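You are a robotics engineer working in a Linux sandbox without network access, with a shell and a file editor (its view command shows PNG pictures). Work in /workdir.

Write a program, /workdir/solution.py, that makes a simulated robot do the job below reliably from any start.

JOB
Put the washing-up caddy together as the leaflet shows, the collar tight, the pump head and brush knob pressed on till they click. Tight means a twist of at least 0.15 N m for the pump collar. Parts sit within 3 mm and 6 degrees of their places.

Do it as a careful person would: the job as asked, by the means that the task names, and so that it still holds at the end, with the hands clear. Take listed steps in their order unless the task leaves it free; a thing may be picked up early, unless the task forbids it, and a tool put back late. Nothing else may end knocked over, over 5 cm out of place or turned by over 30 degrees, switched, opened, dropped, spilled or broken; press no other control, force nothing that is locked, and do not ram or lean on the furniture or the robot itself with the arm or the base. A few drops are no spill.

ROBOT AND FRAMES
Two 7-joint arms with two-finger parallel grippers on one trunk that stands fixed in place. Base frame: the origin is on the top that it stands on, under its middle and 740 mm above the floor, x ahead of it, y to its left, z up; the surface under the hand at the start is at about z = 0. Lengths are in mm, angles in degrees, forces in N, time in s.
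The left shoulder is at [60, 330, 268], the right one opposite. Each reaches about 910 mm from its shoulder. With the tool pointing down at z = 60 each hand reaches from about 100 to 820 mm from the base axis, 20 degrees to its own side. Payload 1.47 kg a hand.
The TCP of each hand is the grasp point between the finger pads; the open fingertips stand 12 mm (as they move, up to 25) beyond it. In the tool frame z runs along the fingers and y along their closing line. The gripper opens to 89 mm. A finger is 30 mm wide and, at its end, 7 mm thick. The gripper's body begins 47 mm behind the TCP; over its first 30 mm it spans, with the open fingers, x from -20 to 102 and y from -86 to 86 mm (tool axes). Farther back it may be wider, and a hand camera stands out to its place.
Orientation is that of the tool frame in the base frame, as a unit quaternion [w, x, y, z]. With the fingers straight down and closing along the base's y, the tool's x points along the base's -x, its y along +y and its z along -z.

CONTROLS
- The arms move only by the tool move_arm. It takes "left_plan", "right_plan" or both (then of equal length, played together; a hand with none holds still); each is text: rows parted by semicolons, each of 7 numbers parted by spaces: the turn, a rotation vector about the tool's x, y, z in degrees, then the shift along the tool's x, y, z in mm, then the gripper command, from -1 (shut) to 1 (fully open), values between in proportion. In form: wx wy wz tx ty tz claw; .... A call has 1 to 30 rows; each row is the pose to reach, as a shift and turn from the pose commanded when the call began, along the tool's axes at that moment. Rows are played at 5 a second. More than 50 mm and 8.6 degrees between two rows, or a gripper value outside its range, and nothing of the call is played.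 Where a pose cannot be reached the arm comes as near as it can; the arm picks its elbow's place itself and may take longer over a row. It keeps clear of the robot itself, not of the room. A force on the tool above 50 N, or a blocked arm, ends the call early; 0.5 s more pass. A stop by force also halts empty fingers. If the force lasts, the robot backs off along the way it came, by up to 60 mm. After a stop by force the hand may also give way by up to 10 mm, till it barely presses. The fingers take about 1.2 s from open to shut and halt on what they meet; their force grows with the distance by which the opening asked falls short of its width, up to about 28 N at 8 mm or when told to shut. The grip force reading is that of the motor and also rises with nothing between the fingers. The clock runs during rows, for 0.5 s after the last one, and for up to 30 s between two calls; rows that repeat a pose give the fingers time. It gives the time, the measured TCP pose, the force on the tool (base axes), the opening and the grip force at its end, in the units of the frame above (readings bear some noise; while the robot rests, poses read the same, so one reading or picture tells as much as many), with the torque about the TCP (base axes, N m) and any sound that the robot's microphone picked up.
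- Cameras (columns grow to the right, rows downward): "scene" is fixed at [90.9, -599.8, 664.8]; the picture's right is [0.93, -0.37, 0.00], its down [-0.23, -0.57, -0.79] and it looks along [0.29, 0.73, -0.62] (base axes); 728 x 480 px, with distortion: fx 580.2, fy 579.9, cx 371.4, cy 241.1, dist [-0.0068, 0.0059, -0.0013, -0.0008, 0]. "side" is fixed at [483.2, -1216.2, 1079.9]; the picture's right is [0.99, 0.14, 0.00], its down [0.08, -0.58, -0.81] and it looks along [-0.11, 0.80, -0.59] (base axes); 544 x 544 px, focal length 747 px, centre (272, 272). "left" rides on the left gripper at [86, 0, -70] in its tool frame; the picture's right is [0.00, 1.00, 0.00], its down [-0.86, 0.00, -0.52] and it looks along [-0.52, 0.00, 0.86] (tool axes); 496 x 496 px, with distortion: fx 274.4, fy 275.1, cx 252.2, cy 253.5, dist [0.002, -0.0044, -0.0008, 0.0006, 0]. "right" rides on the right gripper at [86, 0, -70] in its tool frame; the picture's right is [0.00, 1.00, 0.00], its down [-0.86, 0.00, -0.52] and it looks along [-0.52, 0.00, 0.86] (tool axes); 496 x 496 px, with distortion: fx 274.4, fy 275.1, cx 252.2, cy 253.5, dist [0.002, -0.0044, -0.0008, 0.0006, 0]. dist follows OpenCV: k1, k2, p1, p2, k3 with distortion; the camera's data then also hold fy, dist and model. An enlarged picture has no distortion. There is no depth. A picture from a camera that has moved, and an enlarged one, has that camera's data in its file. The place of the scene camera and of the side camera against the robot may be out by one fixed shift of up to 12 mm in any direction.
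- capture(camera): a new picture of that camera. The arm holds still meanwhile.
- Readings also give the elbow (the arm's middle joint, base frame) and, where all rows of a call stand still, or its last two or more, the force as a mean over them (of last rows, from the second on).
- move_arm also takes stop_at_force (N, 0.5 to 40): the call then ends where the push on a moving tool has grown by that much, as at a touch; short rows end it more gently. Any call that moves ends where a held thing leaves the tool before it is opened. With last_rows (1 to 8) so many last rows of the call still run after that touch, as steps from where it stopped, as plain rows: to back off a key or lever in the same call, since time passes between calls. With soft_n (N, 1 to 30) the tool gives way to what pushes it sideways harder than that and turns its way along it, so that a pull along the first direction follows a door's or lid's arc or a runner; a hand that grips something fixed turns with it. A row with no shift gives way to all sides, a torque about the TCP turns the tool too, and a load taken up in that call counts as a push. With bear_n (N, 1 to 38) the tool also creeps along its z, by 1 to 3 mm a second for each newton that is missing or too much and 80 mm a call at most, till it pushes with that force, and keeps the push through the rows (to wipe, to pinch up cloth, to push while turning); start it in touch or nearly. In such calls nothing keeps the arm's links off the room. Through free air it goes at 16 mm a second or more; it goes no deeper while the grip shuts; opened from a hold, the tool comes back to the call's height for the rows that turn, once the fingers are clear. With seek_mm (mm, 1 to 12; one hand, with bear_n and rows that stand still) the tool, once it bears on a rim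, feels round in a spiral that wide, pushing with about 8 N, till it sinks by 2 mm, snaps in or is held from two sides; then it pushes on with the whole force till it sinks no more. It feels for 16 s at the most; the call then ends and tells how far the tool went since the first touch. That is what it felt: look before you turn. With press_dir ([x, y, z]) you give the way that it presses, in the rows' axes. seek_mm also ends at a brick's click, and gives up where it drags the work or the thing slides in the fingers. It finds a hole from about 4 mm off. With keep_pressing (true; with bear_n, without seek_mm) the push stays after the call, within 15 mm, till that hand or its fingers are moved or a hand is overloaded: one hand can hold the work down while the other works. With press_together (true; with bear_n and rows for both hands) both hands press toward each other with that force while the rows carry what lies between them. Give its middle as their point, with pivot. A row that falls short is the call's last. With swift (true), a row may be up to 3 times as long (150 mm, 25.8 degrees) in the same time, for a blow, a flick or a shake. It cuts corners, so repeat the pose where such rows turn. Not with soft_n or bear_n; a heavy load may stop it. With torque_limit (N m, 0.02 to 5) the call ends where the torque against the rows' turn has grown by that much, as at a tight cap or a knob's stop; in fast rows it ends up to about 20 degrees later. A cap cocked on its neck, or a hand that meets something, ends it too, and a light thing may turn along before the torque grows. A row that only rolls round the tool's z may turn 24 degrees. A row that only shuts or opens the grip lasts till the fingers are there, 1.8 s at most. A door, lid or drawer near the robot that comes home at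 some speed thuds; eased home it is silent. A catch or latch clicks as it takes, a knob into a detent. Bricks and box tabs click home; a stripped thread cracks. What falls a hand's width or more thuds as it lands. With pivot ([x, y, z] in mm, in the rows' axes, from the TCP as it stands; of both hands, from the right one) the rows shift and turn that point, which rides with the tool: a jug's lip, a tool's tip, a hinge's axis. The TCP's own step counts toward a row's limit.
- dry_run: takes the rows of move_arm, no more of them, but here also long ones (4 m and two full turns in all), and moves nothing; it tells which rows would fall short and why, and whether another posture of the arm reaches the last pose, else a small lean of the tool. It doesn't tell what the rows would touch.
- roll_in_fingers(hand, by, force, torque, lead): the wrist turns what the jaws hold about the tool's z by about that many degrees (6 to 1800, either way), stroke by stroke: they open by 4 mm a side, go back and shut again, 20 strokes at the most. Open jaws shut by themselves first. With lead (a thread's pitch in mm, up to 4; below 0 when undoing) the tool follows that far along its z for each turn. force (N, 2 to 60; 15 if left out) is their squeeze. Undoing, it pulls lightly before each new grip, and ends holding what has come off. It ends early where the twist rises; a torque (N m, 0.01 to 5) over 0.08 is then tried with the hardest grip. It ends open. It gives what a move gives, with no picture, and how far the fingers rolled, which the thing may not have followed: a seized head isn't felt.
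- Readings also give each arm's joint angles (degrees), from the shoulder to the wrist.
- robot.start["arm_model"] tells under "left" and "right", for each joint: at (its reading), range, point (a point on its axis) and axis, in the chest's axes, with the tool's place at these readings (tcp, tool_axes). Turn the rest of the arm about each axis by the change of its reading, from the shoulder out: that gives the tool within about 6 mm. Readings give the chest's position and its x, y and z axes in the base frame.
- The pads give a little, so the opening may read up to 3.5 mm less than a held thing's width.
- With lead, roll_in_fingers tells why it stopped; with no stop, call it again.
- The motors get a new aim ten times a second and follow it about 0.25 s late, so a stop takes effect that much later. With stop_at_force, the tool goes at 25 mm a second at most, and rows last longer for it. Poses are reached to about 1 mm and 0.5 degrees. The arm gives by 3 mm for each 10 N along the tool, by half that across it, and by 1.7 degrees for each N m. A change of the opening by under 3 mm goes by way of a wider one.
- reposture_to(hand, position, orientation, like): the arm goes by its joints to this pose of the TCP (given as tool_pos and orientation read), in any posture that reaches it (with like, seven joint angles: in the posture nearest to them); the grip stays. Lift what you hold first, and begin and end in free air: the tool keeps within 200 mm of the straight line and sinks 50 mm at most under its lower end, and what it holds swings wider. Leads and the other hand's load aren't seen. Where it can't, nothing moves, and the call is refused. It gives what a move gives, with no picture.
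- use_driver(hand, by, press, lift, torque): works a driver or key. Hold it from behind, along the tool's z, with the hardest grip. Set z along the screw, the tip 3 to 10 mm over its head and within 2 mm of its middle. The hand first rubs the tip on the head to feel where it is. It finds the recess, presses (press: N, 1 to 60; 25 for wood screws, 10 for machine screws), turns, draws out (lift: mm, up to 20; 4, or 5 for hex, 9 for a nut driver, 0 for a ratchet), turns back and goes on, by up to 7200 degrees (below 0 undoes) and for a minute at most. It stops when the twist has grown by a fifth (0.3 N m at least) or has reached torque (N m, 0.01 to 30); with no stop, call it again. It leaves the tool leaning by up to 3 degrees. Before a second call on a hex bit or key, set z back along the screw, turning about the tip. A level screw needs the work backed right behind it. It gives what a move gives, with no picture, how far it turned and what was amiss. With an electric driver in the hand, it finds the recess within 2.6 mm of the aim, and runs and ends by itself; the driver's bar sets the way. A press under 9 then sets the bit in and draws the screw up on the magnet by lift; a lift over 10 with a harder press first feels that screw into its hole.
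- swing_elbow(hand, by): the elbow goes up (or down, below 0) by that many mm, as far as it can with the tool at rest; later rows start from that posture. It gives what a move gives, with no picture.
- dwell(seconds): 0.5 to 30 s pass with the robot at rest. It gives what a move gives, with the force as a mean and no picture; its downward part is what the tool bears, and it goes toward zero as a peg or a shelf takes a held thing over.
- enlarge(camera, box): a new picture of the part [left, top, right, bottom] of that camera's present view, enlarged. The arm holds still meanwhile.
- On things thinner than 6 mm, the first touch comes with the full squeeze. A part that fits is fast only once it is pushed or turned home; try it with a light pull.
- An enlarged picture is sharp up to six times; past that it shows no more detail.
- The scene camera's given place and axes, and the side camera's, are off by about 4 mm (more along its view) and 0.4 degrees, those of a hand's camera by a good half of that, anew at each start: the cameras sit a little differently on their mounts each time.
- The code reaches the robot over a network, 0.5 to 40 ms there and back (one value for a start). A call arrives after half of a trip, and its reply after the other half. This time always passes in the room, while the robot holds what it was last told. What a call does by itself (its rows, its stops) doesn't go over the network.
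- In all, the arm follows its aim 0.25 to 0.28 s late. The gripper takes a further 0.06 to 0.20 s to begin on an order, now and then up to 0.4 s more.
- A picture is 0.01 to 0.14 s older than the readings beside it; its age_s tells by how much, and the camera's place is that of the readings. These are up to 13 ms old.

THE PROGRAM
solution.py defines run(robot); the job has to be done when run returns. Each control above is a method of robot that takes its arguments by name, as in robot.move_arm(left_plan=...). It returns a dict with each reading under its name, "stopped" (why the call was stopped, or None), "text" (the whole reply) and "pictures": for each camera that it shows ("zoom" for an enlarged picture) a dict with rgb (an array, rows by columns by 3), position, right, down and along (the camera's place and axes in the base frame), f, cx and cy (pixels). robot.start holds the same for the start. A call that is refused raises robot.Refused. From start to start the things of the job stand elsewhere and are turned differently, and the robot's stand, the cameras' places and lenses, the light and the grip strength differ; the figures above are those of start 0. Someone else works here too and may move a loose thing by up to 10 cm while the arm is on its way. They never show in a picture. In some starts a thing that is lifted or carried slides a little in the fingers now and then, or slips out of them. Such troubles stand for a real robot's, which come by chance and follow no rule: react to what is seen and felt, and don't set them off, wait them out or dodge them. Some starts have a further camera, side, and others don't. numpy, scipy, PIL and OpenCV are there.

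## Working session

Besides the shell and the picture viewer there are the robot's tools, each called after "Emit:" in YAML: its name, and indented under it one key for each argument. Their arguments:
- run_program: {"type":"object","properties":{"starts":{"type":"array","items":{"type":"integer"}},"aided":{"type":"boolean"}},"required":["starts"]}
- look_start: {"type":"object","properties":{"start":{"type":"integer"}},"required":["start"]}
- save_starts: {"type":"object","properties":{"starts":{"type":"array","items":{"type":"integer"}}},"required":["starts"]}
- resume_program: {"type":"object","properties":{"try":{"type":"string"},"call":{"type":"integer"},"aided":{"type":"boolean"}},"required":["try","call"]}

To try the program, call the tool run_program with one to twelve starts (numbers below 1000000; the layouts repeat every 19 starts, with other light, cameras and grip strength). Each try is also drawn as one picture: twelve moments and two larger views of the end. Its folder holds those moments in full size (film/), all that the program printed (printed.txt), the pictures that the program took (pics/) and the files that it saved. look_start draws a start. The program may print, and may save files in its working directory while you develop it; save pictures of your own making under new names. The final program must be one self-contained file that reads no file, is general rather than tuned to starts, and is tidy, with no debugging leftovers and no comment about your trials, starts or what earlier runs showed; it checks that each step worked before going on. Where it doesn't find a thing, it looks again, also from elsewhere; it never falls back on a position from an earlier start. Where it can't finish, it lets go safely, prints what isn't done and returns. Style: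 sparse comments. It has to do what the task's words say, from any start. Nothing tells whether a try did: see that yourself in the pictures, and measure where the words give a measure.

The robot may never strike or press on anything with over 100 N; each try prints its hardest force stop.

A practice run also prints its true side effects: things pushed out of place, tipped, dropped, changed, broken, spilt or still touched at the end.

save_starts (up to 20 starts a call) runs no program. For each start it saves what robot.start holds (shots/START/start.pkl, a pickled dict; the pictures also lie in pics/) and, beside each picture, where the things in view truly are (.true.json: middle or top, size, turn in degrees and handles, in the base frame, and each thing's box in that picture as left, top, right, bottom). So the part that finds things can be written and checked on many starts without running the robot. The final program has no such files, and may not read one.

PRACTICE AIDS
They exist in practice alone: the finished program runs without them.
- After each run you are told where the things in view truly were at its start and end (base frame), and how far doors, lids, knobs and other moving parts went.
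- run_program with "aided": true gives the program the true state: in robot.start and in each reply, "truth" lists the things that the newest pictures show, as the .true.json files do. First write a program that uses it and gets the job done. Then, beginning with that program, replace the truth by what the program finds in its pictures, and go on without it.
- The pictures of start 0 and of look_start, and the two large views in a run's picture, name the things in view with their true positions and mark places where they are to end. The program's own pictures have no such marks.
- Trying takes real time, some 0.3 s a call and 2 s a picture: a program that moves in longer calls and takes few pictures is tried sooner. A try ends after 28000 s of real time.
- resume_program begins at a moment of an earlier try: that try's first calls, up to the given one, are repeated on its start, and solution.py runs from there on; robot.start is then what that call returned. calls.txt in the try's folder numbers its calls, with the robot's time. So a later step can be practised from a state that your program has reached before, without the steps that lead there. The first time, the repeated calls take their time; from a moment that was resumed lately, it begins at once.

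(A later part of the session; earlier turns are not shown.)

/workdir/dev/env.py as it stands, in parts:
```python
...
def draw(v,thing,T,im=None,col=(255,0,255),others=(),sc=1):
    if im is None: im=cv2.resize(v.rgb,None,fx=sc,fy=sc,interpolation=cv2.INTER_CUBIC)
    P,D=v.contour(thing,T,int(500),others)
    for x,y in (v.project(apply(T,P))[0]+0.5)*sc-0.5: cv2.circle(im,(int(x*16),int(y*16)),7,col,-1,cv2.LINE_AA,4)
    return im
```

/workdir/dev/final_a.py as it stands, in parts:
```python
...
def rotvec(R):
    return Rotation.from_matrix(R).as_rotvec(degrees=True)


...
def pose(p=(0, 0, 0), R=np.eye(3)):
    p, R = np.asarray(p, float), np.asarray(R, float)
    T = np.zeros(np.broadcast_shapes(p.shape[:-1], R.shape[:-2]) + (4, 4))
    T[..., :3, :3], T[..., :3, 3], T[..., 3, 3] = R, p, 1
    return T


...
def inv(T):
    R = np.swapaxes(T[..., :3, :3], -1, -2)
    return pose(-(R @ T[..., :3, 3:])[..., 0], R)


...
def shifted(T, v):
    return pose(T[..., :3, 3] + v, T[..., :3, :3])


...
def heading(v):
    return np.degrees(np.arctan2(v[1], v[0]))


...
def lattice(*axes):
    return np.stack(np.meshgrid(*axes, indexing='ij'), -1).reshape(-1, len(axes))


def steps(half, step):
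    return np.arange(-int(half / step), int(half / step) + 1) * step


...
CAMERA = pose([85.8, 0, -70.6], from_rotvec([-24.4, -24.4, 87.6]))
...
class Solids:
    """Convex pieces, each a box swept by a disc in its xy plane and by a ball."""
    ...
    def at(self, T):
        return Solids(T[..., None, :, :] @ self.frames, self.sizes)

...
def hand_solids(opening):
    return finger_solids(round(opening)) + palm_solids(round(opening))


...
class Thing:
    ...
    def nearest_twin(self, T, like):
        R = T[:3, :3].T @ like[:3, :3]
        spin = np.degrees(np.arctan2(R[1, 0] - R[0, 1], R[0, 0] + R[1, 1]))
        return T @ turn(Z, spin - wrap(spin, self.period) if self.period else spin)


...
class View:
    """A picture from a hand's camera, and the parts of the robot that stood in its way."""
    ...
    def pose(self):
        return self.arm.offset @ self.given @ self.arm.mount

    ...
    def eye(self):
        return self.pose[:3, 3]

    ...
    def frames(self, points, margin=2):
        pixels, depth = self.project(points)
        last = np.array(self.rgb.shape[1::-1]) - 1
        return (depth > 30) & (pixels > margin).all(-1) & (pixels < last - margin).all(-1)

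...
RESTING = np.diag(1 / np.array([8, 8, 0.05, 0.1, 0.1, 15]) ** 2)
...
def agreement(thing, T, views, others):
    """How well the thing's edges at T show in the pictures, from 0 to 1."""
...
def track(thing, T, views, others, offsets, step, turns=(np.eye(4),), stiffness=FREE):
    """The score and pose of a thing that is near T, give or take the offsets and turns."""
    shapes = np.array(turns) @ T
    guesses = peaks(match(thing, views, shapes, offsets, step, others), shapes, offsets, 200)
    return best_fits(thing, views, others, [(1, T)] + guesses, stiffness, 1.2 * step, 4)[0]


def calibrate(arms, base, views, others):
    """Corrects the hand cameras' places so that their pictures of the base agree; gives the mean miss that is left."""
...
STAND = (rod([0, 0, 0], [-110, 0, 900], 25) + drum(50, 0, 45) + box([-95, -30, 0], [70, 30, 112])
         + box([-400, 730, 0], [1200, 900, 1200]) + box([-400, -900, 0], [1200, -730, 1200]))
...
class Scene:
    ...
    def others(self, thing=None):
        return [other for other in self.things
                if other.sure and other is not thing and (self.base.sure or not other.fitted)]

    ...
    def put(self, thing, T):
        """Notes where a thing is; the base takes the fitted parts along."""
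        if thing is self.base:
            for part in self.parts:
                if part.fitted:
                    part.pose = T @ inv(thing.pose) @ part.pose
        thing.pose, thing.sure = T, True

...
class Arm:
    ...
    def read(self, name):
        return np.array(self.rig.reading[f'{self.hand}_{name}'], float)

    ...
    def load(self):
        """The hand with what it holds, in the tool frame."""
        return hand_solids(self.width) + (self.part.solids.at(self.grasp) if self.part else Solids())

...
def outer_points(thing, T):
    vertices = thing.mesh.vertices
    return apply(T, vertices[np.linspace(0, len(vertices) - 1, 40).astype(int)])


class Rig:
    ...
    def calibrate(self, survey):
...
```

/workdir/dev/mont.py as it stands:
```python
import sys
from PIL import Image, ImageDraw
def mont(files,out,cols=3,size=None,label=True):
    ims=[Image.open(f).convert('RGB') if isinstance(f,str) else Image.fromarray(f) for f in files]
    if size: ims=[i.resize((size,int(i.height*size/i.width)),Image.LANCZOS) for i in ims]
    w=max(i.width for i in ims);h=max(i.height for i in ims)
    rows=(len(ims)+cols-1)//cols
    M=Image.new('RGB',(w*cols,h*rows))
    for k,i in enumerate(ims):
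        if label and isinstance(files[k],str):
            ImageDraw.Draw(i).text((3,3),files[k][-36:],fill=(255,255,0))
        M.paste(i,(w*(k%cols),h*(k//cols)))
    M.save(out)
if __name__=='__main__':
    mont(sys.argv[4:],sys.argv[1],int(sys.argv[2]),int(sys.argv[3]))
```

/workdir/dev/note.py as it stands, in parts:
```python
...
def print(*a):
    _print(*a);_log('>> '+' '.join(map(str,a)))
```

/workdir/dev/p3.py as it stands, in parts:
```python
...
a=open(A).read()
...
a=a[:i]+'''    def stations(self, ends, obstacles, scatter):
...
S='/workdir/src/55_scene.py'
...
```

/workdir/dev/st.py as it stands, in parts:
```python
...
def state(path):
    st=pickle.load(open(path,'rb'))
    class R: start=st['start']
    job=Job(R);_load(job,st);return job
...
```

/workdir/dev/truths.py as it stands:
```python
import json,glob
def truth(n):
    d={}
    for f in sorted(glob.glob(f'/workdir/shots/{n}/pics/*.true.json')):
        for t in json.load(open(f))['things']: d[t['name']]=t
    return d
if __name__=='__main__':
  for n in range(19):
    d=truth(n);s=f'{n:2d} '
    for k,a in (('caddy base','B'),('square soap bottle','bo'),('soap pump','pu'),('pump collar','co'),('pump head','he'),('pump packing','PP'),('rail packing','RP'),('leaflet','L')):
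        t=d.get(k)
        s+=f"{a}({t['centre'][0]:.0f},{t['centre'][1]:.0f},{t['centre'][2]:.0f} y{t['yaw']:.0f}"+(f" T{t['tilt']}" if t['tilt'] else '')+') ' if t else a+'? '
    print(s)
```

View /workdir/v/m.png

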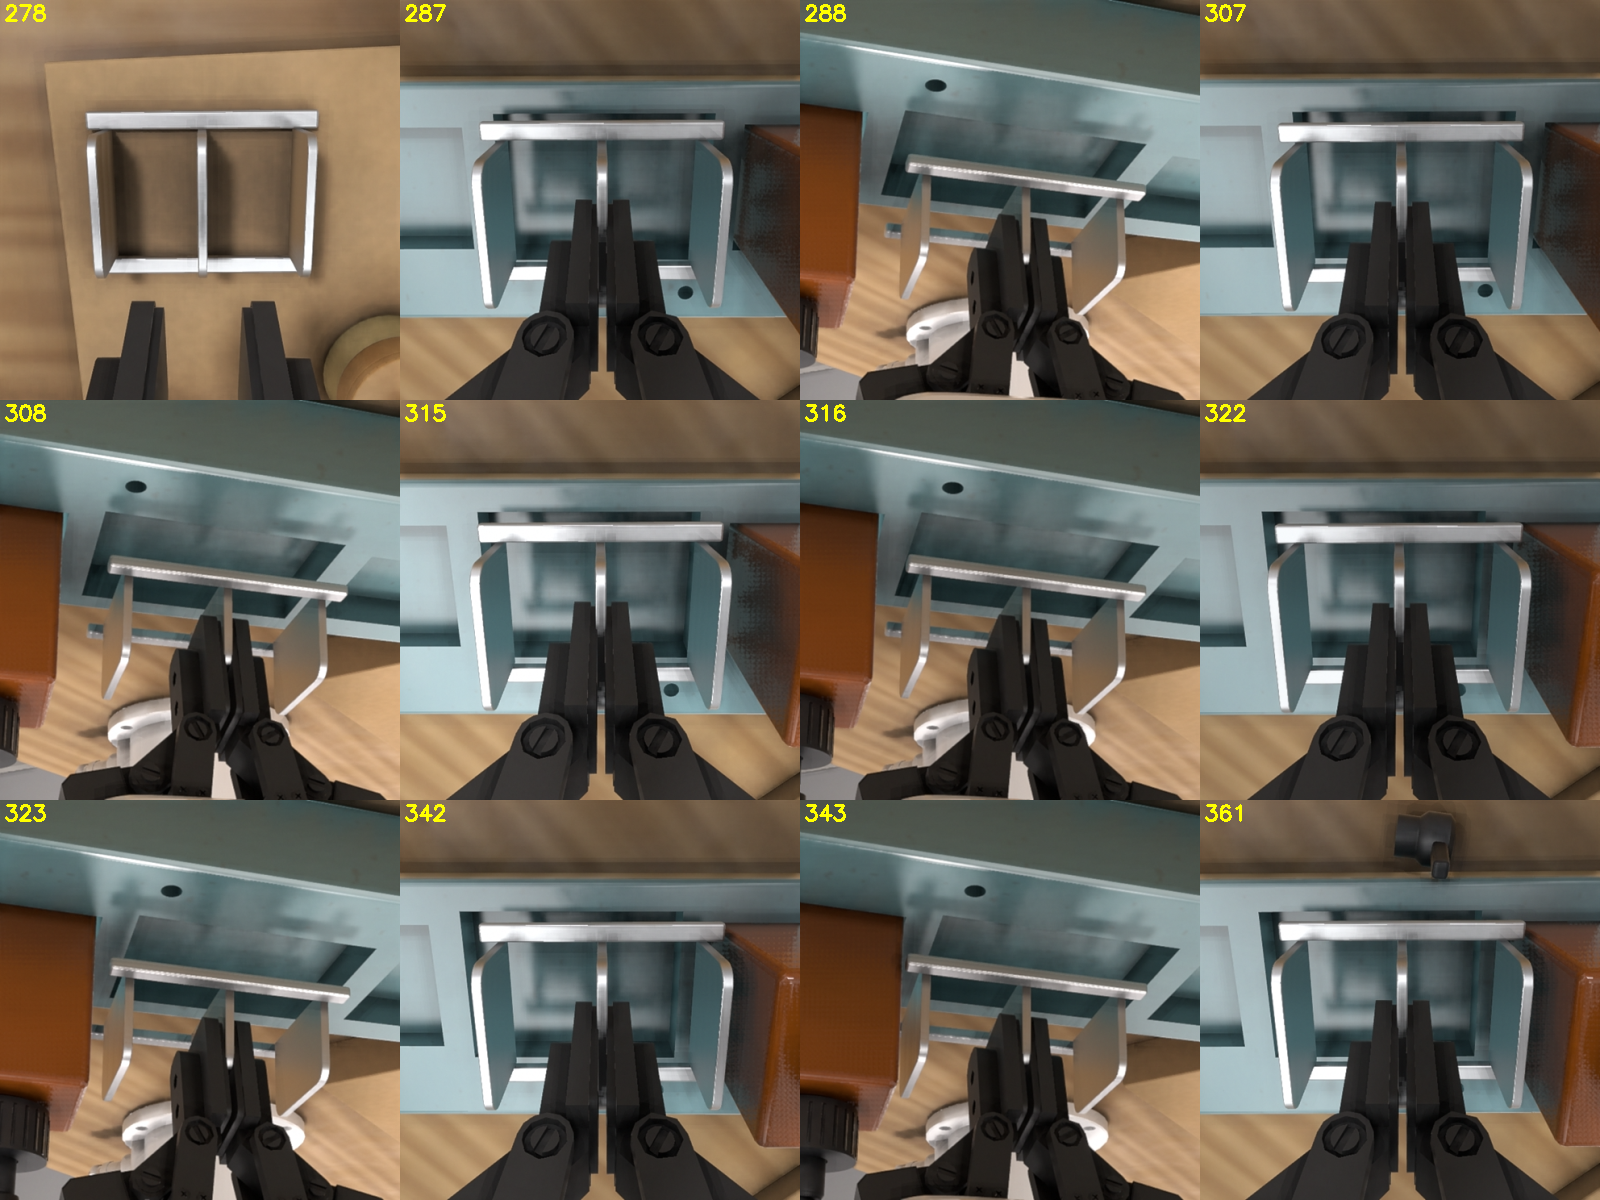

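```bash
cd /workdir && cat src/50_vision.py; cat dev/env.py
```

```text
# ---------------------------------------------------------------- pictures

CHANNELS = np.array([[0.33, 0.33, 0.33], [1.2, -1.2, 0], [0, 1.2, -1.2]], np.float32)


def sample(image, pixels, border=cv2.BORDER_CONSTANT):
    return cv2.remap(image, pixels.astype(np.float32), None, cv2.INTER_LINEAR, borderMode=border)


def octave(pixels):
    return 2 ** (round(2 * np.log2(max(pixels, 1))) / 2)


class View:
    """A picture from a hand's camera, and the parts of the robot that stood in its way."""

    def __init__(self, picture, arm, blinds):
        self.rgb, self.f, self.centre = picture['rgb'], picture['f'], np.array([picture['cx'], picture['cy']])
        axes = np.transpose([picture[name] for name in ('right', 'down', 'along')])
        self.given = pose(picture['position'], orthonormal(axes))
        self.arm, self.blinds = arm, blinds

    @property
    def pose(self):
        return self.arm.offset @ self.given @ self.arm.mount

    @property
    def eye(self):
        return self.pose[:3, 3]

    def project(self, points):
        T = self.pose
        seen = (points - T[:3, 3]) @ T[:3, :3]
        return seen[..., :2] / np.maximum(seen[..., 2:], 1) * self.f + self.centre, seen[..., 2]

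    def normals(self, points, directions):
        along = unit(self.project(points + 0.01 * directions)[0] - self.project(points)[0])
        return along[:, ::-1] * [1, -1]

    def frames(self, points, margin=2):
        pixels, depth = self.project(points)
        last = np.array(self.rgb.shape[1::-1]) - 1
        return (depth > 30) & (pixels > margin).all(-1) & (pixels < last - margin).all(-1)

    def shows(self, points, others):
        """Which of the points are in the picture and hidden neither by the robot nor by the other things."""
        shown = self.frames(points)
        if shown.any():
            shown[shown] = ~self.blinds.hides(self.eye, points[shown])
        for other in others:
            eye, local = apply(inv(other.pose), self.eye), apply(inv(other.pose), points)
            near = shown & (length(cross(unit(local - eye), other.mesh.middle - eye)) < other.mesh.radius)
            if near.any():
                shown[near] = ~other.mesh.hides(eye, local[near])
        return shown

    def contour(self, thing, T, count, others):
        points, directions = thing.mesh.contour(apply(inv(T), self.eye), count)
        shown = self.shows(apply(T, points), others)
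        return points[shown], directions[shown]

    @functools.lru_cache(24)
    def smooth(self, pixels):
        return cv2.GaussianBlur(self.rgb.astype(np.float32), (0, 0), 0.6 * pixels)

    @functools.lru_cache(60)
    def grain(self, pixels):
        """Edges within that distance, as the cosine and sine of twice their normal's angle; and a plane of ones."""
        fine = max(1.0, pixels / 2)
        image = np.log(self.smooth(fine) + 20) @ CHANNELS.T
        dx, dy = (cv2.Sobel(image, -1, *way, scale=fine / 4) for way in ((1, 0), (0, 1)))
        tensor = np.dstack([(dx * dx - dy * dy).sum(2), 2 * (dx * dy).sum(2), (dx * dx + dy * dy).sum(2)])
        tensor = cv2.GaussianBlur(tensor, (0, 0), 0.7 * pixels)
        tensor[..., :2] /= tensor[..., 2:] + 0.09 ** 2
        tensor[..., 2] = 1
        return tensor

    def colours(self):
        logs = np.log(self.smooth(1.5) + 4)
        return np.dstack([logs[..., 0] - logs[..., 1], logs[..., 1] - logs[..., 2], logs.mean(2)])

    @functools.lru_cache(40)
    def tinted(self, tint):
        """Pixels to the nearest tint: (log red/green, log green/blue, spread, least and most log brightness)."""
        colours = self.colours() - self.arm.table_colour
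        near = length(colours[..., :2] - tint[:2]) < tint[2]
        near &= (colours[..., 2] > tint[3]) & (colours[..., 2] < tint[4])
        return cv2.distanceTransform(1 - near.astype(np.uint8), cv2.DIST_L2, 3)

    def edges(self, points, directions, reach):
        """The picture's edges within reach of these: their pixels, normals and weights."""
        pixels, depth = self.project(points)
        normals = self.normals(points, directions)
        span = reach * self.f / np.median(depth)
        step = max(0.7, span / 8)
        count = max(3, int(np.ceil(span / step))) + 1
        across = np.arange(-count - 1, count + 2)
        along = np.array([-1.5, 0, 1.5]) * max(step, 1)
        grid = (pixels[:, None, None] + normals[:, None, None] * (across * step)[:, None, None]
                + (normals[:, ::-1] * [1, -1])[:, None, None] * along[:, None])
        profile = sample(self.smooth(octave(step)), grid.reshape(len(points), -1, 2), cv2.BORDER_REPLICATE)
        profile = profile.reshape(len(points), -1, 3, 3).mean(2)
        slope = length((profile[:, 2:] - profile[:, :-2]) @ CHANNELS.T) / (profile.mean((1, 2))[:, None] + 25)
        a, b, c = slope[:, :-2], slope[:, 1:-1], slope[:, 2:]
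        peak = (b >= a) & (b > c)
        offset = across[2:-2] + np.where(peak, 0.5 * (a - c) / np.minimum(a - 2 * b + c, -1e-9), 0)
        strength = peak * b / (b + 0.12)
        best = np.arange(len(points)), np.argmax(strength * np.exp(-0.5 * (offset / (0.6 * count)) ** 2), 1)
        return pixels + normals * (offset[best] * step)[:, None], normals, strength[best]


def doubled(normals):
    return np.stack([normals[:, 0] ** 2 - normals[:, 1] ** 2, 2 * normals[:, 0] * normals[:, 1]], 1)


# ---------------------------------------------------------------- fitting shapes to pictures

FREE = np.diag(1 / np.array([8, 8, 8, 15, 15, 15]) ** 2)
RESTING = np.diag(1 / np.array([8, 8, 0.05, 0.1, 0.1, 15]) ** 2)


def refine(thing, T, views, others, stiffness=FREE, reach=3.0):
    """The pose near T at which the thing's edges lie best on the pictures' edges."""
    middle = apply(T, thing.mesh.middle)
    start, change = T, np.zeros(6)
    for now in np.maximum(reach * np.array([1, 0.8, 0.6, 0.45, 0.3, 0.2, 0.15]), 0.6):
        rows = []
        for view in views:
            points, directions = view.contour(thing, T, 160, others)
            if len(points) < 5:
                continue
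            points, directions = apply(T, points), directions @ T[:3, :3].T
            found, normals, weight = view.edges(points, directions, now)
            pixels, depth = view.project(points)
            push = np.c_[normals, -np.sum(normals * (pixels - view.centre), 1) / view.f] @ view.pose[:3, :3].T
            rows.append(np.c_[push, np.radians(cross(points - middle, push)),
                              np.sum((found - pixels) * normals, 1) * depth / view.f, weight,
                              np.maximum(now / 5, 0.5 * depth / view.f)])
        if not rows:
            break
        rows = np.vstack(rows)
        J, (miss, weight, noise) = rows[:, :6], rows[:, 6:].T
        trust = weight / (4 * noise) ** 2
        for _ in range(4):
            step = np.linalg.solve(J.T @ (J * trust[:, None]) + stiffness, J.T @ (trust * miss) - stiffness @ change)
            trust = weight / ((4 * noise) ** 2 + 16 * (miss - J @ step) ** 2)
        change = change + step
        T = pose(middle + change[:3], from_rotvec(change[3:])) @ shifted(start, -middle)
    return T


def agreement(thing, T, views, others):
    """How well the thing's edges at T show in the pictures, from 0 to 1."""
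    total = count = 0
    for view in views:
        points, directions = view.contour(thing, T, 120, others)
        if len(points):
            points, directions = apply(T, points), directions @ T[:3, :3].T
            pixels, depth = view.project(points)
            grain = sample(view.grain(octave(0.6 * view.f / np.median(depth))), pixels[None])[0]
            total += np.sum(grain[:, :2] * doubled(view.normals(points, directions)))
            count += len(points)
    return total / (count + 10)


def match(thing, views, shapes, spots, step, others):
    """A rough agreement for each of the poses (shapes), shifted to each of the spots, which lie near each other."""
    sums = np.zeros((len(shapes), len(spots), 2), np.float32)
    centre = spots.mean(0)
    middles = spots + apply(shapes[0], thing.mesh.middle)
    close, small = np.ptp(spots, axis=0).max() < 12 * step, thing.mesh.radius < 70
    for view in views:
        scale = view.f / max(np.median(view.project(middles)[1]), 100)
        if small and not close:
            shown = view.shows(middles, others)
        else:
            shown = view.frames(middles, -(1.0 if close else 0.3) * thing.mesh.radius * scale)
        if not shown.any():
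            continue
        grain, camera = view.grain(octave(0.6 * step * scale)), view.pose
        lens = np.array([[view.f, 0, view.centre[0]], [0, view.f, view.centre[1]], Z]) @ camera[:3, :3].T
        shifts = (lens @ (spots[shown] - centre).T).astype(np.float32)
        for k, T in enumerate(shifted(shapes, centre)):
            if close:
                points, directions = view.contour(thing, T, 60 if small else 120, others)
            else:
                points, directions = thing.mesh.contour(apply(inv(T), camera[:3, 3]), 44 if small else 70)
            if not len(points):
                continue
            points, directions = apply(T, points), directions @ T[:3, :3].T
            u, v, w = shifts[:, :, None] + (lens @ (points - camera[:3, 3]).T).astype(np.float32)[:, None]
            found = cv2.remap(grain, u / np.abs(w), v / np.abs(w), cv2.INTER_NEAREST)
            weights = np.zeros((len(points), 3, 2), np.float32)
            weights[:, :2, 0], weights[:, 2, 1] = doubled(view.normals(points, directions)), 1
            sums[k, shown] += found.reshape(len(found), -1) @ weights.reshape(-1, 2)
    return sums[..., 0] / (sums[..., 1] + 25)


def best_fits(thing, views, others, guesses, stiffness, reach, count):
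    """Refines the best few of the scored poses, unlike ones and four a place at most; gives them scored anew."""
    chosen, corners = [], thing.mesh.vertices[::7]
    for _, T in sorted(guesses, key=lambda guess: -guess[0]):
        apart = [np.abs(apply(thing.nearest_twin(other, T) - T, corners)).max() for other in chosen]
        beside = sum(length(apply(other - T, thing.mesh.middle)) < thing.mesh.radius for other in chosen)
        if min(apart, default=np.inf) > 2 * reach and beside < 4:
            chosen.append(T)
            if len(chosen) == count:
                break
    fits = [refine(thing, T, views, others, stiffness, reach) for T in chosen]
    return sorted([(agreement(thing, T, views, others), T) for T in fits], key=lambda fit: -fit[0])


def peaks(scores, shapes, spots, count=30):
    flat = np.argsort(scores, axis=None)[-count:]
    return [(scores[k, i], shifted(shapes[k], spots[i])) for k, i in zip(*np.unravel_index(flat, scores.shape))]


def track(thing, T, views, others, offsets, step, turns=(np.eye(4),), stiffness=FREE):
    """The score and pose of a thing that is near T, give or take the offsets and turns."""
    shapes = np.array(turns) @ T
    guesses = peaks(match(thing, views, shapes, offsets, step, others), shapes, offsets, 200)
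    return best_fits(thing, views, others, [(1, T)] + guesses, stiffness, 1.2 * step, 4)[0]


def calibrate(arms, base, views, others):
    """Corrects the hand cameras' places so that their pictures of the base agree; gives the mean miss that is left."""
    start, sightings = base.pose, []
    for view in views:
        score, T = track(base, start, [view], others, lattice(*3 * [steps(7, 1.75)]), 1.75)
        if score > 0.35:
            points, directions = view.contour(base, T, 400, others)
            sightings.append((view, points, *view.edges(apply(T, points), directions @ T[:3, :3].T, 0.5)))
    if any(sum(seen[0].arm is arm for seen in sightings) < 2 for arm in arms):
        return np.inf
    spread = np.r_[50, 50, 50, np.tile([2, 2, 4, 0.4, 0.4, 0.4, 0.6, 0.6, 0.6, 0.05, 0.05, 0.05], len(arms))]

    def misses(x):
        base.pose = start @ pose([x[0], x[1], 0], rot(Z, x[2]))
        for arm, (shift, twist, offset, lean) in zip(arms, x[3:].reshape(-1, 4, 3)):
            arm.mount = pose(shift, from_rotvec(twist))
            arm.offset = shifted(about(start[:3, 3], from_rotvec(lean)), offset)
        parts = []
        for view, points, found, normals, weight in sightings:
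            pixels, depth = view.project(apply(base.pose, points))
            parts.append(dot(found - pixels, normals) * depth / view.f * weight)
        return np.concatenate(parts)

    def residuals(x, trust):
        return np.r_[misses(x) * trust, x / spread]

    x, trust = np.zeros(len(spread)), 1.0
    for noise in (1.0, 0.3, 0.2):
        x = least_squares(residuals, x, x_scale=spread, args=(trust,), max_nfev=6).x
        trust = 1 / np.hypot(noise, misses(x)) / 4
    return np.abs(misses(x)).mean()
import sys,json,glob,pickle,time,os
sys.path.insert(0,'/workdir')
for f in sorted(glob.glob('/workdir/src/[1-5]*.py')): exec(compile(open(f).read(),f,'exec'))
from mont import mont
exec(open('/workdir/dev/truths.py').read().split("if __name__")[0])
np.set_printoptions(precision=2,suppress=True,linewidth=170)
NAMES={'base':'caddy base','leaflet':'leaflet','pump packing':'pump packing','rail packing':'rail packing','bottle':'square soap bottle','pump':'soap pump','collar':'pump collar','pump head':'pump head','grate':'sponge grate','brush head':'brush head','knob':'brush knob','rail':'cloth rail'}
class FakeArm:
    def __init__(s): s.mount=np.eye(4);s.offset=np.eye(4);s.table_colour=None
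def survey(n):
    LOG,start=pickle.load(open(f'/workdir/runs/016_start{n}/log.pkl','rb'))
    arms={h:FakeArm() for h in HANDS}
    V=[View(l['pic'],arms[l['hand']],joined((drum(64,0,14)+drum(50,0,300)).at(pose([60,y,0])) for y in(330,-330))) for l in LOG]
    for h,a in arms.items(): a.table_colour=np.median(np.concatenate([v.colours()[::8,::8].reshape(-1,3) for v in V if v.arm is a]),0)
    return V
def draw(v,thing,T,im=None,col=(255,0,255),others=(),sc=1):
    if im is None: im=cv2.resize(v.rgb,None,fx=sc,fy=sc,interpolation=cv2.INTER_CUBIC)
    P,D=v.contour(thing,T,int(500),others)
    for x,y in (v.project(apply(T,P))[0]+0.5)*sc-0.5: cv2.circle(im,(int(x*16),int(y*16)),7,col,-1,cv2.LINE_AA,4)
    return im
```

```bash
cd /workdir && cat src/30_mesh.py; cat dev/pm.py; grep -h "parent base" runs/03[4-9]*/notes.txt runs/04*/notes.txt | awk '{print $6}' | sort -n | awk '{a[NR]=$1} END{print NR, a[1], a[int(NR*.05)], a[int(NR*.25)], a[int(NR/2)], a[NR]}'
```

```text
# ---------------------------------------------------------------- shapes

def loft(rings, bottom=True, top=True):
    """Triangles through rings of equally many points, listed from bottom to top, anticlockwise."""
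    rings = np.asarray(rings, float)
    n, m = rings.shape[:2]
    i, j = np.meshgrid(np.arange(n - 1), np.arange(m), indexing='ij')
    a, b = (i * m + j).ravel(), (i * m + (j + 1) % m).ravel()
    k = np.arange(1, m - 1)
    faces = [np.stack([a, b, b + m], 1), np.stack([a, b + m, a + m], 1)]
    faces += bottom * [np.stack([0 * k, k + 1, k], 1)] + top * [np.stack([0 * k, k, k + 1], 1) + (n - 1) * m]
    return rings.reshape(-1, 3)[np.concatenate(faces)]


def lathe(profile, closed=True, sides=24):
    a = np.arange(sides) * 2 * np.pi / sides
    k = 2 / (1 + np.cos(np.pi / sides))
    return loft([np.stack([k * r * np.cos(a), k * r * np.sin(a), z + 0 * a], 1) for r, z in profile], closed, closed)


def outline(half_x, half_y, corner, z):
    a = np.radians([0, 30, 60, 90]) if corner else np.zeros(1)
    return np.concatenate([np.stack([sx * (half_x - corner) + corner * np.cos(a + k * np.pi / 2),
                                     sy * (half_y - corner) + corner * np.sin(a + k * np.pi / 2), z + 0 * a], 1)
                           for k, (sx, sy) in enumerate([(1, 1), (-1, 1), (-1, -1), (1, -1)])])


def block(low, high, corner=0.0, edge=0.0, top=True):
    """A box with rounded upright edges (corner) and rounded top and bottom edges (edge)."""
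    middle, half = np.add(low, high) / 2, np.subtract(high, low) / 2
    a = np.radians([0, 30, 60, 90]) if edge else np.zeros(1)
    levels = list(zip(edge * (1 - np.sin(a)), half[2] - edge * (1 - np.cos(a))))
    levels = [(inset, -z) for inset, z in levels] + levels[::-1]
    return middle + loft([outline(half[0] - inset, half[1] - inset, corner and max(corner - inset, 0.05), z)
                          for inset, z in levels], top=top)


def tube(path, radius, sides=12):
    """A round bar along a path in the yz plane."""
    path = np.asarray(path, float)
    legs = unit(np.diff(path, axis=0))
    across = cross(unit(np.vstack([legs[:1], legs]) + np.vstack([legs, legs[-1:]])), X)
    a = np.arange(sides)[:, None] * 2 * np.pi / sides
    return loft([p + radius * (np.cos(a) * X + np.sin(a) * n) for p, n in zip(path, across)])


class Mesh:
    """Triangles, and the edges among them that show in a picture: creases and outlines."""

    def __init__(self, *pieces, marks=(), crease=40):
        triangles = np.concatenate(pieces)
        self.vertices, faces = np.unique(np.round(triangles.reshape(-1, 3), 4), axis=0, return_inverse=True)
        self.faces = faces.reshape(-1, 3)
        self.normals = unit(cross(triangles[:, 1] - triangles[:, 0], triangles[:, 2] - triangles[:, 0]))
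        self.planes = dot(self.normals, triangles[:, 0])
        pairs = np.sort(self.faces[:, [[0, 1], [1, 2], [2, 0]]].reshape(-1, 2), 1)
        order = np.lexsort(pairs.T)
        same = np.flatnonzero((pairs[order[1:]] == pairs[order[:-1]]).all(1))
        sides = np.stack([order[same], order[same + 1]], 1) // 3
        bend = angle(self.normals[sides[:, 0]], self.normals[sides[:, 1]])
        self.edges = self.vertices[pairs[order[same]][bend > 1]]
        self.sides, self.sharp = sides[bend > 1], bend[bend > 1] > crease
        self.marks = np.concatenate([np.stack([m, np.roll(m, -1, 0)], 1) for m in marks] or [np.zeros((0, 2, 3))])
        self.middle = (self.vertices.min(0) + self.vertices.max(0)) / 2
        self.radius = length(self.vertices - self.middle).max()

    def facing(self, eye):
        return self.normals @ eye > self.planes

    def hides(self, eye, points, slack=0.4):
        """Which of the points lie behind this shape, seen from eye."""
        front = self.facing(eye)
        corners = (self.vertices - eye)[self.faces[front]]
        walls = unit(cross(corners[:, [1, 2, 0]], corners)).astype(np.float32)
        ways = unit(points - eye)
        inside = ways.astype(np.float32) @ walls.transpose(1, 2, 0) > -1e-6
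        i, j = np.nonzero(inside[0] & inside[1] & inside[2])
        normals = self.normals[front][j]
        under = self.planes[front][j] - dot(points[i], normals)
        hidden = np.zeros(len(points), bool)
        hidden[i[under > slack * np.maximum(-dot(ways[i], normals), 0.25)]] = True
        return hidden

    def contour(self, eye, count):
        """Up to count visible edge points, and their directions."""
        front = self.facing(eye)[self.sides]
        rim = front[:, 0] != front[:, 1]
        shown = rim | self.sharp & front[:, 0]
        edges = np.concatenate([self.edges[shown], self.marks])
        runs = edges[:, 1] - edges[:, 0]
        lengths = length(cross(runs, unit(edges[:, 0] - eye))) + 1e-9
        ends = np.cumsum(lengths)
        at = (np.arange(count) + 0.5) * ends[-1] / count
        k = np.searchsorted(ends, at)
        points = edges[k, 1] - runs[k] * ((ends[k] - at) / lengths[k])[:, None]
        seen = ~self.hides(eye, points)
        return points[seen], unit(runs[k][seen])
import sys,cv2,numpy as np,json
run=sys.argv[1];S=int(sys.argv[2]);C=int(sys.argv[3]);ims=[]
for k in sys.argv[4:]:
    im=cv2.resize(cv2.imread(f'/workdir/runs/{run}/pics/{int(k):03d}_zoom.png'),(S,S),interpolation=cv2.INTER_AREA)
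    cv2.putText(im,k,(4,20),0,0.7,(0,255,255),2);ims.append(im)
ims+=[0*ims[0]]*(-len(ims)%C)
cv2.imwrite('/workdir/v/m.png',np.vstack([np.hstack(ims[i:i+C]) for i in range(0,len(ims),C)]))
79 0.41 0.48 0.54 0.58 0.77
```

```bash
cd /workdir && cat > dev/t50.py <<'E'
exec(open('/workdir/dev/st.py').read())
job=state('runs/042_start107/s184.pkl');S=job.scene
L,R_=job.arms
print([a.hand for a in job.arms],S.base.pose[:3,3],heading(S.base.pose[:3,0]))
T={t.name:t for t in S.things}
def view(k,arm):
    j=json.load(open(f'runs/041_start107/pics/{k:03d}_zoom.json'));j['rgb']=cv2.imread(f'runs/041_start107/pics/{k:03d}_zoom.png')[...,::-1].copy()
    return View(j,arm,Solids())
head=T['pump head'];head.pose=S.seat(head);head.sure=head.fitted=True
g=T['grate'];base=S.base;b0=base.pose.copy()
ims=[]
for a,b in((287,288),(307,308),(315,316),(322,323),(342,343),(361,362)):
    V=[view(a,R_),view(b,L)]
    tools=[v.given@inv(CAMERA) for v in V]
    bl=hand_solids(2.6).at(tools[0])+hand_solids(89).at(tools[1])
    for v in V: v.blinds=bl
    g.sure=False
    seat=S.seat(g);exp=shifted(seat,28*Z);exp[:2,3]=tools[0][:2,3]
    sc,G=track(g,exp,V,S.others(g),lattice(steps(12,2),steps(12,2),steps(8,2)),2.0)
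    g.pose,g.sure=G,True
    print(a,'grate',round(sc,2),(inv(seat)@G)[:3,3])
    for start in (0,-4,-8,-11):
        B=b0@pose([start,0,0])
        sc,B=track(base,B,V,S.others(base),lattice(steps(4,1),steps(4,1),[0]),1.0,stiffness=RESTING+np.diag([0,0,0,0,0,60]))
        print('   from',start,round(sc,2),(inv(b0)@B)[:3,3])
    print('   profile',[round(agreement(base,b0@pose([x,0,0]),V,S.others(base)),2) for x in np.arange(-14,8,1.)])
    ims+=[draw(v,base,b0,others=S.others(base)) for v in V]
mont(ims,'/workdir/v/n.png',4,400)
E
python dev/t50.py; grep -A12 -i "^107" dev/ends.txt | head -30
```

```text
['left', 'right'] [216.6 -77.1   0. ] -45.11935617557682
287 grate 0.66 [-0.4  0.  27.8]
   from 0 0.58 [-1.   0.8  0. ]
   from -4 0.58 [-1.   0.8  0. ]
   from -8 0.47 [-13.    0.8   0. ]
   from -11 0.48 [-5.8  0.8  0. ]
   profile [np.float64(0.36), np.float64(0.4), np.float64(0.38), np.float64(0.32), np.float64(0.34), np.float64(0.35), np.float64(0.35), np.float64(0.38), np.float64(0.41), np.float64(0.37), np.float64(0.34), np.float64(0.36), np.float64(0.43), np.float64(0.46), np.float64(0.41), np.float64(0.37), np.float64(0.38), np.float64(0.31), np.float64(0.29), np.float64(0.27), np.float64(0.32), np.float64(0.35)]
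307 grate 0.66 [ 0.2  1.  28. ]
   from 0 0.54 [-1.1  0.5  0. ]
   from -4 0.54 [-1.1  0.5  0. ]
   from -8 0.51 [-3.5  0.5  0. ]
   from -11 0.48 [-7.   0.4  0. ]
   profile [np.float64(0.37), np.float64(0.4), np.float64(0.4), np.float64(0.36), np.float64(0.35), np.float64(0.37), np.float64(0.41), np.float64(0.43), np.float64(0.45), np.float64(0.48), np.float64(0.48), np.float64(0.43), np.float64(0.51), np.float64(0.52), np.float64(0.46), np.float64(0.42), np.float64(0.42), np.float64(0.38), np.float64(0.34), np.float64(0.36), np.float64(0.37), np.float64(0.37)]
315 grate 0.69 [-5.7  1.1 28.3]
   from 0 0.54 [-1.   0.7  0. ]
   from -4 0.54 [-1.   0.7  0. ]
   from -8 0.5 [-11.    0.7   0. ]
   from -11 0.5 [-11.    0.7   0. ]
   profile [np.float64(0.36), np.float64(0.38), np.float64(0.39), np.float64(0.41), np.float64(0.37), np.float64(0.34), np.float64(0.37), np.float64(0.38), np.float64(0.37), np.float64(0.33), np.float64(0.32), np.float64(0.38), np.float64(0.4), np.float64(0.46), np.float64(0.41), np.float64(0.38), np.float64(0.41), np.float64(0.38), np.float64(0.36), np.float64(0.4), np.float64(0.38), np.float64(0.37)]
322 grate 0.67 [-10.4   1.5  28.9]
   from 0 0.56 [-1.   0.6  0. ]
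   from -4 0.56 [-1.   0.6  0. ]
   from -8 0.56 [-1.   0.6  0. ]
   from -11 0.49 [-12.    0.7   0. ]
   profile [np.float64(0.36), np.float64(0.37), np.float64(0.42), np.float64(0.38), np.float64(0.31), np.float64(0.33), np.float64(0.34), np.float64(0.32), np.float64(0.29), np.float64(0.35), np.float64(0.36), np.float64(0.39), np.float64(0.46), np.float64(0.49), np.float64(0.51), np.float64(0.47), np.float64(0.42), np.float64(0.39), np.float64(0.4), np.float64(0.4), np.float64(0.35), np.float64(0.35)]
342 grate 0.65 [-12.9   1.4  27.9]
   from 0 0.61 [-0.7  0.9  0. ]
   from -4 0.61 [-0.7  0.9  0. ]
   from -8 0.49 [-2.4  0.9  0. ]
   from -11 0.46 [-13.9   0.9   0. ]
   profile [np.float64(0.34), np.float64(0.34), np.float64(0.32), np.float64(0.29), np.float64(0.27), np.float64(0.27), np.float64(0.3), np.float64(0.32), np.float64(0.28), np.float64(0.32), np.float64(0.34), np.float64(0.35), np.float64(0.47), np.float64(0.53), np.float64(0.51), np.float64(0.39), np.float64(0.38), np.float64(0.33), np.float64(0.36), np.float64(0.38), np.float64(0.31), np.float64(0.25)]
361 grate 0.65 [-12.9   0.6  28.1]
   from 0 0.61 [-0.7  0.5  0. ]
   from -4 0.61 [-0.7  0.5  0. ]
   from -8 0.53 [-2.2  0.5  0. ]
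   from -11 0.45 [-14.3   0.5   0. ]
   profile [np.float64(0.43), np.float64(0.44), np.float64(0.38), np.float64(0.38), np.float64(0.34), np.float64(0.36), np.float64(0.39), np.float64(0.38), np.float64(0.33), np.float64(0.38), np.float64(0.39), np.float64(0.42), np.float64(0.53), np.float64(0.58), np.float64(0.56), np.float64(0.43), np.float64(0.41), np.float64(0.36), np.float64(0.39), np.float64(0.41), np.float64(0.36), np.float64(0.31)]
107 215 -76 -45 | 153 -26 59 -45 | 153 -26 77 0 | 203 -76 45 135 | 265 -139 43 0 | 265 -69 76 45 | 153 -26 103 0 | 160 -33 137 -46 | 265 -139 73 0
108 393 40 -117 | 422 115 59 -117 | 422 115 77 0 | 385 43 37 -117 | 348 -27 43 0 | 413 -4 76 -27 | 422 115 103 0 | 417 106 136 -118 | 348 -27 73 0
109 337 73 -87 | 325 152 59 93 | 324 152 77 0 | 328 72 37 -87 | 333 -7 43 0 | 375 46 76 3 | 325 152 103 0 | 325 143 137 -85 | 333 -7 73 0
110 234 3 18 | 160 -31 59 -162 | 161 -32 77 0 | 236 -6 37 -162 | 313 19 43 0 | 251 48 76 -72 | 160 -31 103 0 | 170 -29 136 18 | 313 19 73 0
111 347 91 14 | 271 62 59 -76 | 272 62 77 0 | 348 81 37 -166 | 427 101 43 0 | 367 133 76 104 | 271 62 103 0 | 281 64 136 15 | 427 101 73 0
```

View /workdir/v/n.png

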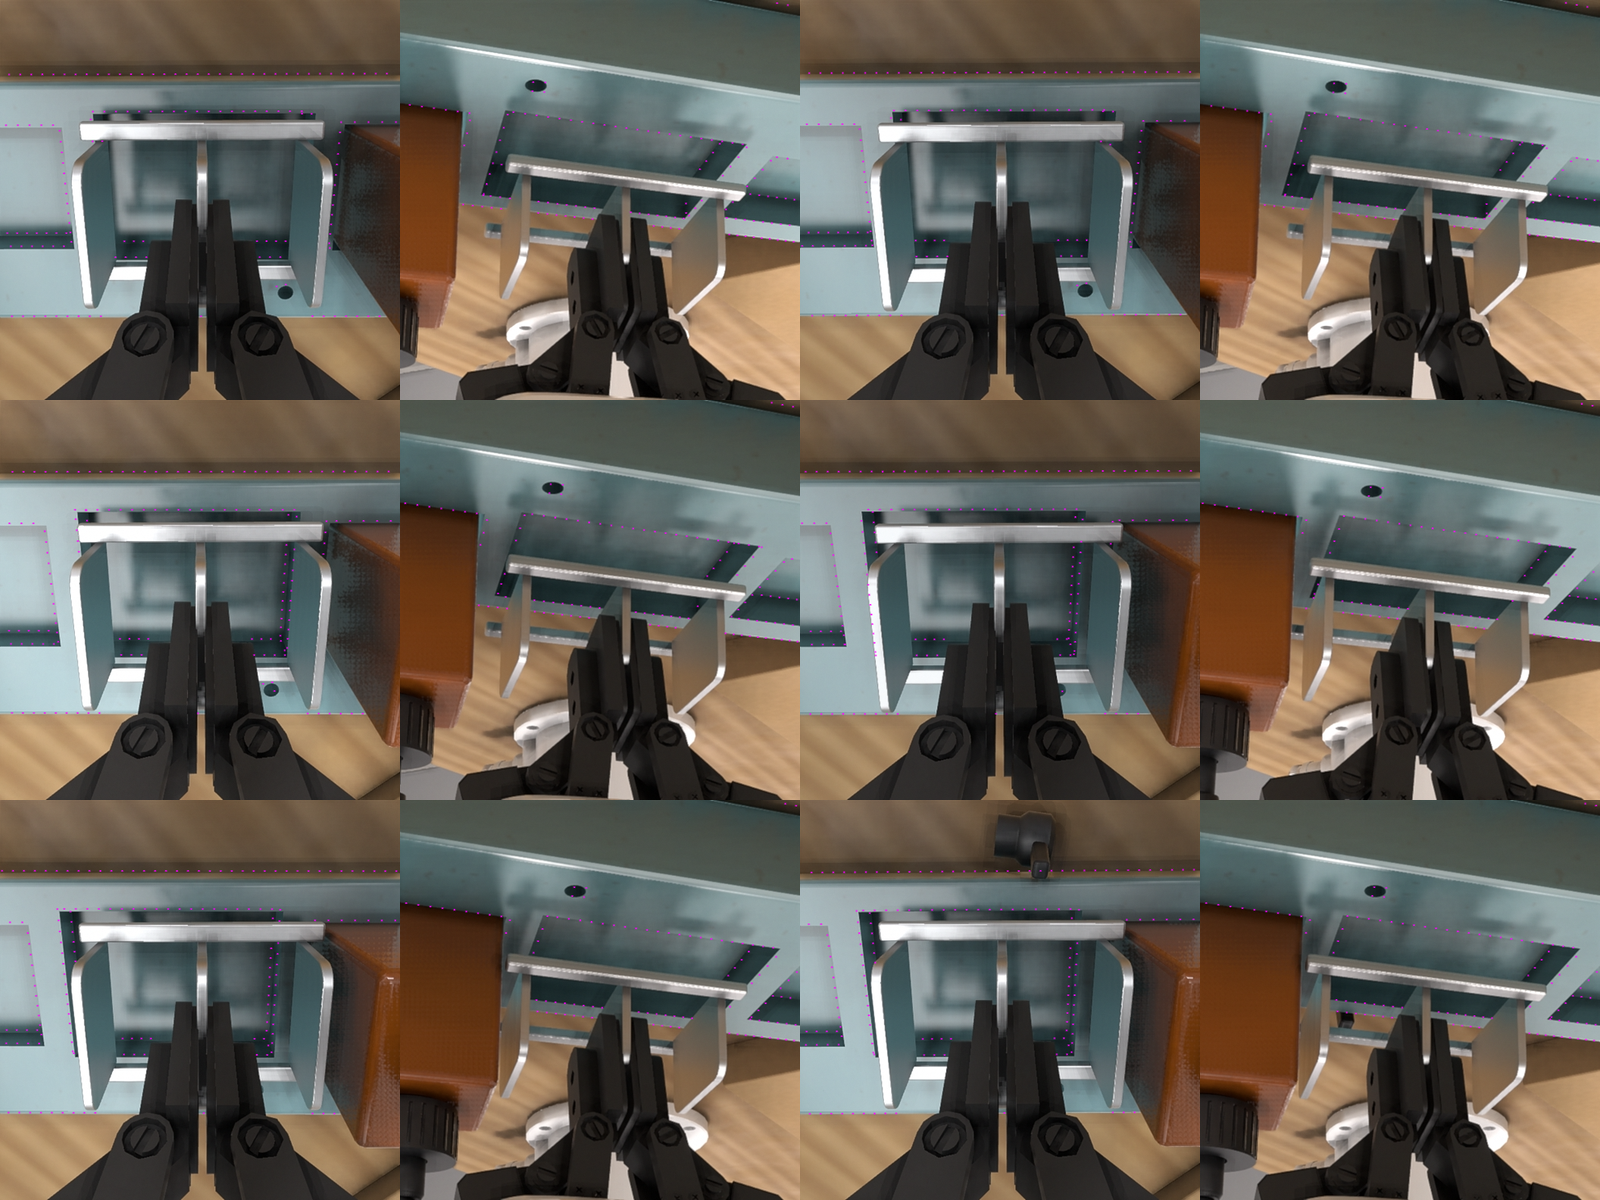

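```bash
cd /workdir && cat > dev/t51.py <<'E'
exec(open('/workdir/dev/st.py').read())
job=state('runs/042_start107/s184.pkl');S=job.scene
L,R_=job.arms
T={t.name:t for t in S.things};base=S.base
def view(k,arm):
    j=json.load(open(f'runs/041_start107/pics/{k:03d}_zoom.json'));j['rgb']=cv2.imread(f'runs/041_start107/pics/{k:03d}_zoom.png')[...,::-1].copy()
    v=View(j,arm,Solids());v.blinds=hand_solids(89).at(v.given@inv(CAMERA))+STAND+L.column+R_.column
    return v
def cal(a): return np.r_[a.mount[:3,3],10*rotvec(a.mount[:3,:3]),a.offset[:3,3]]
print(cal(L),cal(R_))
old=[(a.mount,a.offset) for a in job.arms]
for a in job.arms: a.mount=a.offset=np.eye(4)
b0=base.pose.copy()
V=[view(k,L) for k in(10,11,13,14,19,20)]+[view(k,R_) for k in (25,26,29,30,35,36)]
V=[v for v in V if v.frames(outer_points(base,base.pose)).mean()>.7]+[view(k,L) for k in(43,46,50)]+[view(k,R_) for k in(57,61,65)]
print(len(V),calibrate(job.arms,base,V,[]),base.pose[:3,3],heading(base.pose[:3,0]))
print(cal(L),cal(R_))
pickle.dump(([(a.mount,a.offset) for a in job.arms],base.pose),open('dev/cal107.pkl','wb'))
b1=base.pose.copy();base.pose=b0;S.put(base,b1);b0=b1
head=T['pump head'];head.pose=S.seat(head);head.sure=head.fitted=True
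g=T['grate']
for a,b in((287,288),(307,308),(315,316),(322,323),(342,343),(361,362)):
    V=[view(a,R_),view(b,L)]
    tools=[v.given@inv(CAMERA) for v in V]
    bl=hand_solids(2.6).at(tools[0])+hand_solids(89).at(tools[1])
    for v in V: v.blinds=bl
    g.sure=False
    seat=S.seat(g);exp=shifted(seat,28*Z);exp[:2,3]=tools[0][:2,3]
    sc,G=track(g,exp,V,S.others(g),lattice(steps(12,2),steps(12,2),steps(8,2)),2.0)
    G=g.nearest_twin(G,seat)
    g.pose,g.sure=G,True
    print(a,'grate',round(sc,2),(inv(seat)@G)[:3,3],rotvec((inv(seat)@G)[:3,:3]),'in tool',(inv(tools[0])@G)[:3,3])
    for start in (1,0,-1,-4,-8,-11):
        B=b0@pose([start,0,0])
        sc,B=track(base,B,V,S.others(base),lattice(steps(4,1),steps(4,1),[0]),1.0,stiffness=RESTING+np.diag([0,0,0,0,0,60]))
        print('   from',start,round(sc,2),(inv(b0)@B)[:3,3],round(heading((inv(b0)@B)[:3,0]),2))
E
python dev/t51.py
```

```text
[-2.6 -0.3  2.3  0.7 -1.1  1.8  0.4  0.6 -0.5] [ 0.3  0.4 -1.7  1.4 -2.4  0.7 -0.4 -0.6 -0.5]
8 0.1618675246228686 [216.  -75.9   0. ] -45.14039654885868
[-1.7 -0.4  2.8  1.2 -2.   1.6  0.6  0.3  0.1] [ 0.6 -0.4 -1.5  0.6 -2.8  0.6 -0.6 -0.3 -0.2]
287 grate 0.55 [ 0.3 -0.8 27.9] [-0.6 -0.6  0.2] in tool [ 1.6  0.3 40.8]
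   from 1 0.52 [ 1.2 -0.   0. ] 0.0
   from 0 0.52 [ 1.2 -0.   0. ] 0.0
   from -1 0.51 [2.5 0.  0. ] 0.0
   from -4 0.52 [ 1.2 -0.   0. ] 0.0
   from -8 0.47 [-12.   0.   0.] 0.0
   from -11 0.46 [-5.2  0.   0. ] 0.01
307 grate 0.6 [ 1.1  0.1 28.3] [-0.4 -0.5  0.2] in tool [ 1.7  0.2 40.8]
   from 1 0.52 [ 0.9 -0.3  0. ] 0.01
   from 0 0.52 [ 0.9 -0.3  0. ] 0.01
   from -1 0.52 [-0.1 -0.2  0. ] 0.01
   from -4 0.52 [ 0.9 -0.3  0. ] 0.01
   from -8 0.51 [-2.9 -0.3  0. ] 0.01
   from -11 0.51 [-4.5 -0.3  0. ] 0.01
315 grate 0.58 [-4.8  0.3 28.4] [ 0.4 -0.6  0.2] in tool [ 1.7  0.3 40.8]
   from 1 0.52 [ 1.  -0.1  0. ] 0.0
   from 0 0.49 [-0.5 -0.   0. ] 0.0
   from -1 0.52 [ 1.  -0.1  0. ] 0.0
   from -4 0.49 [-0.5 -0.   0. ] 0.0
   from -8 0.47 [-6.7 -0.1  0. ] -0.0
   from -11 0.5 [-10.3  -0.1   0. ] 0.0
322 grate 0.57 [-9.6  1.  30.2] [3.6 0.1 0.2] in tool [ 1.6  0.3 39.6]
   from 1 0.55 [ 0.2 -0.1  0. ] -0.0
   from 0 0.55 [ 0.2 -0.1  0. ] -0.0
   from -1 0.55 [ 0.2 -0.1  0. ] -0.0
   from -4 0.55 [ 0.2 -0.1  0. ] -0.0
   from -8 0.47 [-11.3  -0.1   0. ] 0.0
   from -11 0.47 [-11.3  -0.1   0. ] 0.0
342 grate 0.64 [-11.9   0.5  28.2] [-0.  -0.4  0.3] in tool [ 1.8  0.3 40.7]
   from 1 0.57 [-0.   0.1  0. ] -0.0
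   from 0 0.57 [-0.   0.1  0. ] 0.0
   from -1 0.57 [-0.   0.1  0. ] 0.0
   from -4 0.57 [-0.   0.1  0. ] -0.0
   from -8 0.48 [-12.3   0.1   0. ] 0.0
   from -11 0.45 [-11.5   0.1   0. ] -0.0
361 grate 0.62 [-12.   -0.3  28.3] [-0.2 -0.3 -0.2] in tool [ 1.9  0.3 40.7]
   from 1 0.57 [-0.  -0.3  0. ] -0.0
   from 0 0.57 [-0.  -0.3  0. ] -0.0
   from -1 0.57 [-0.  -0.3  0. ] -0.0
   from -4 0.57 [-0.  -0.3  0. ] -0.0
   from -8 0.49 [-12.3  -0.3   0. ] 0.0
   from -11 0.44 [-11.4  -0.3   0. ] -0.01
```

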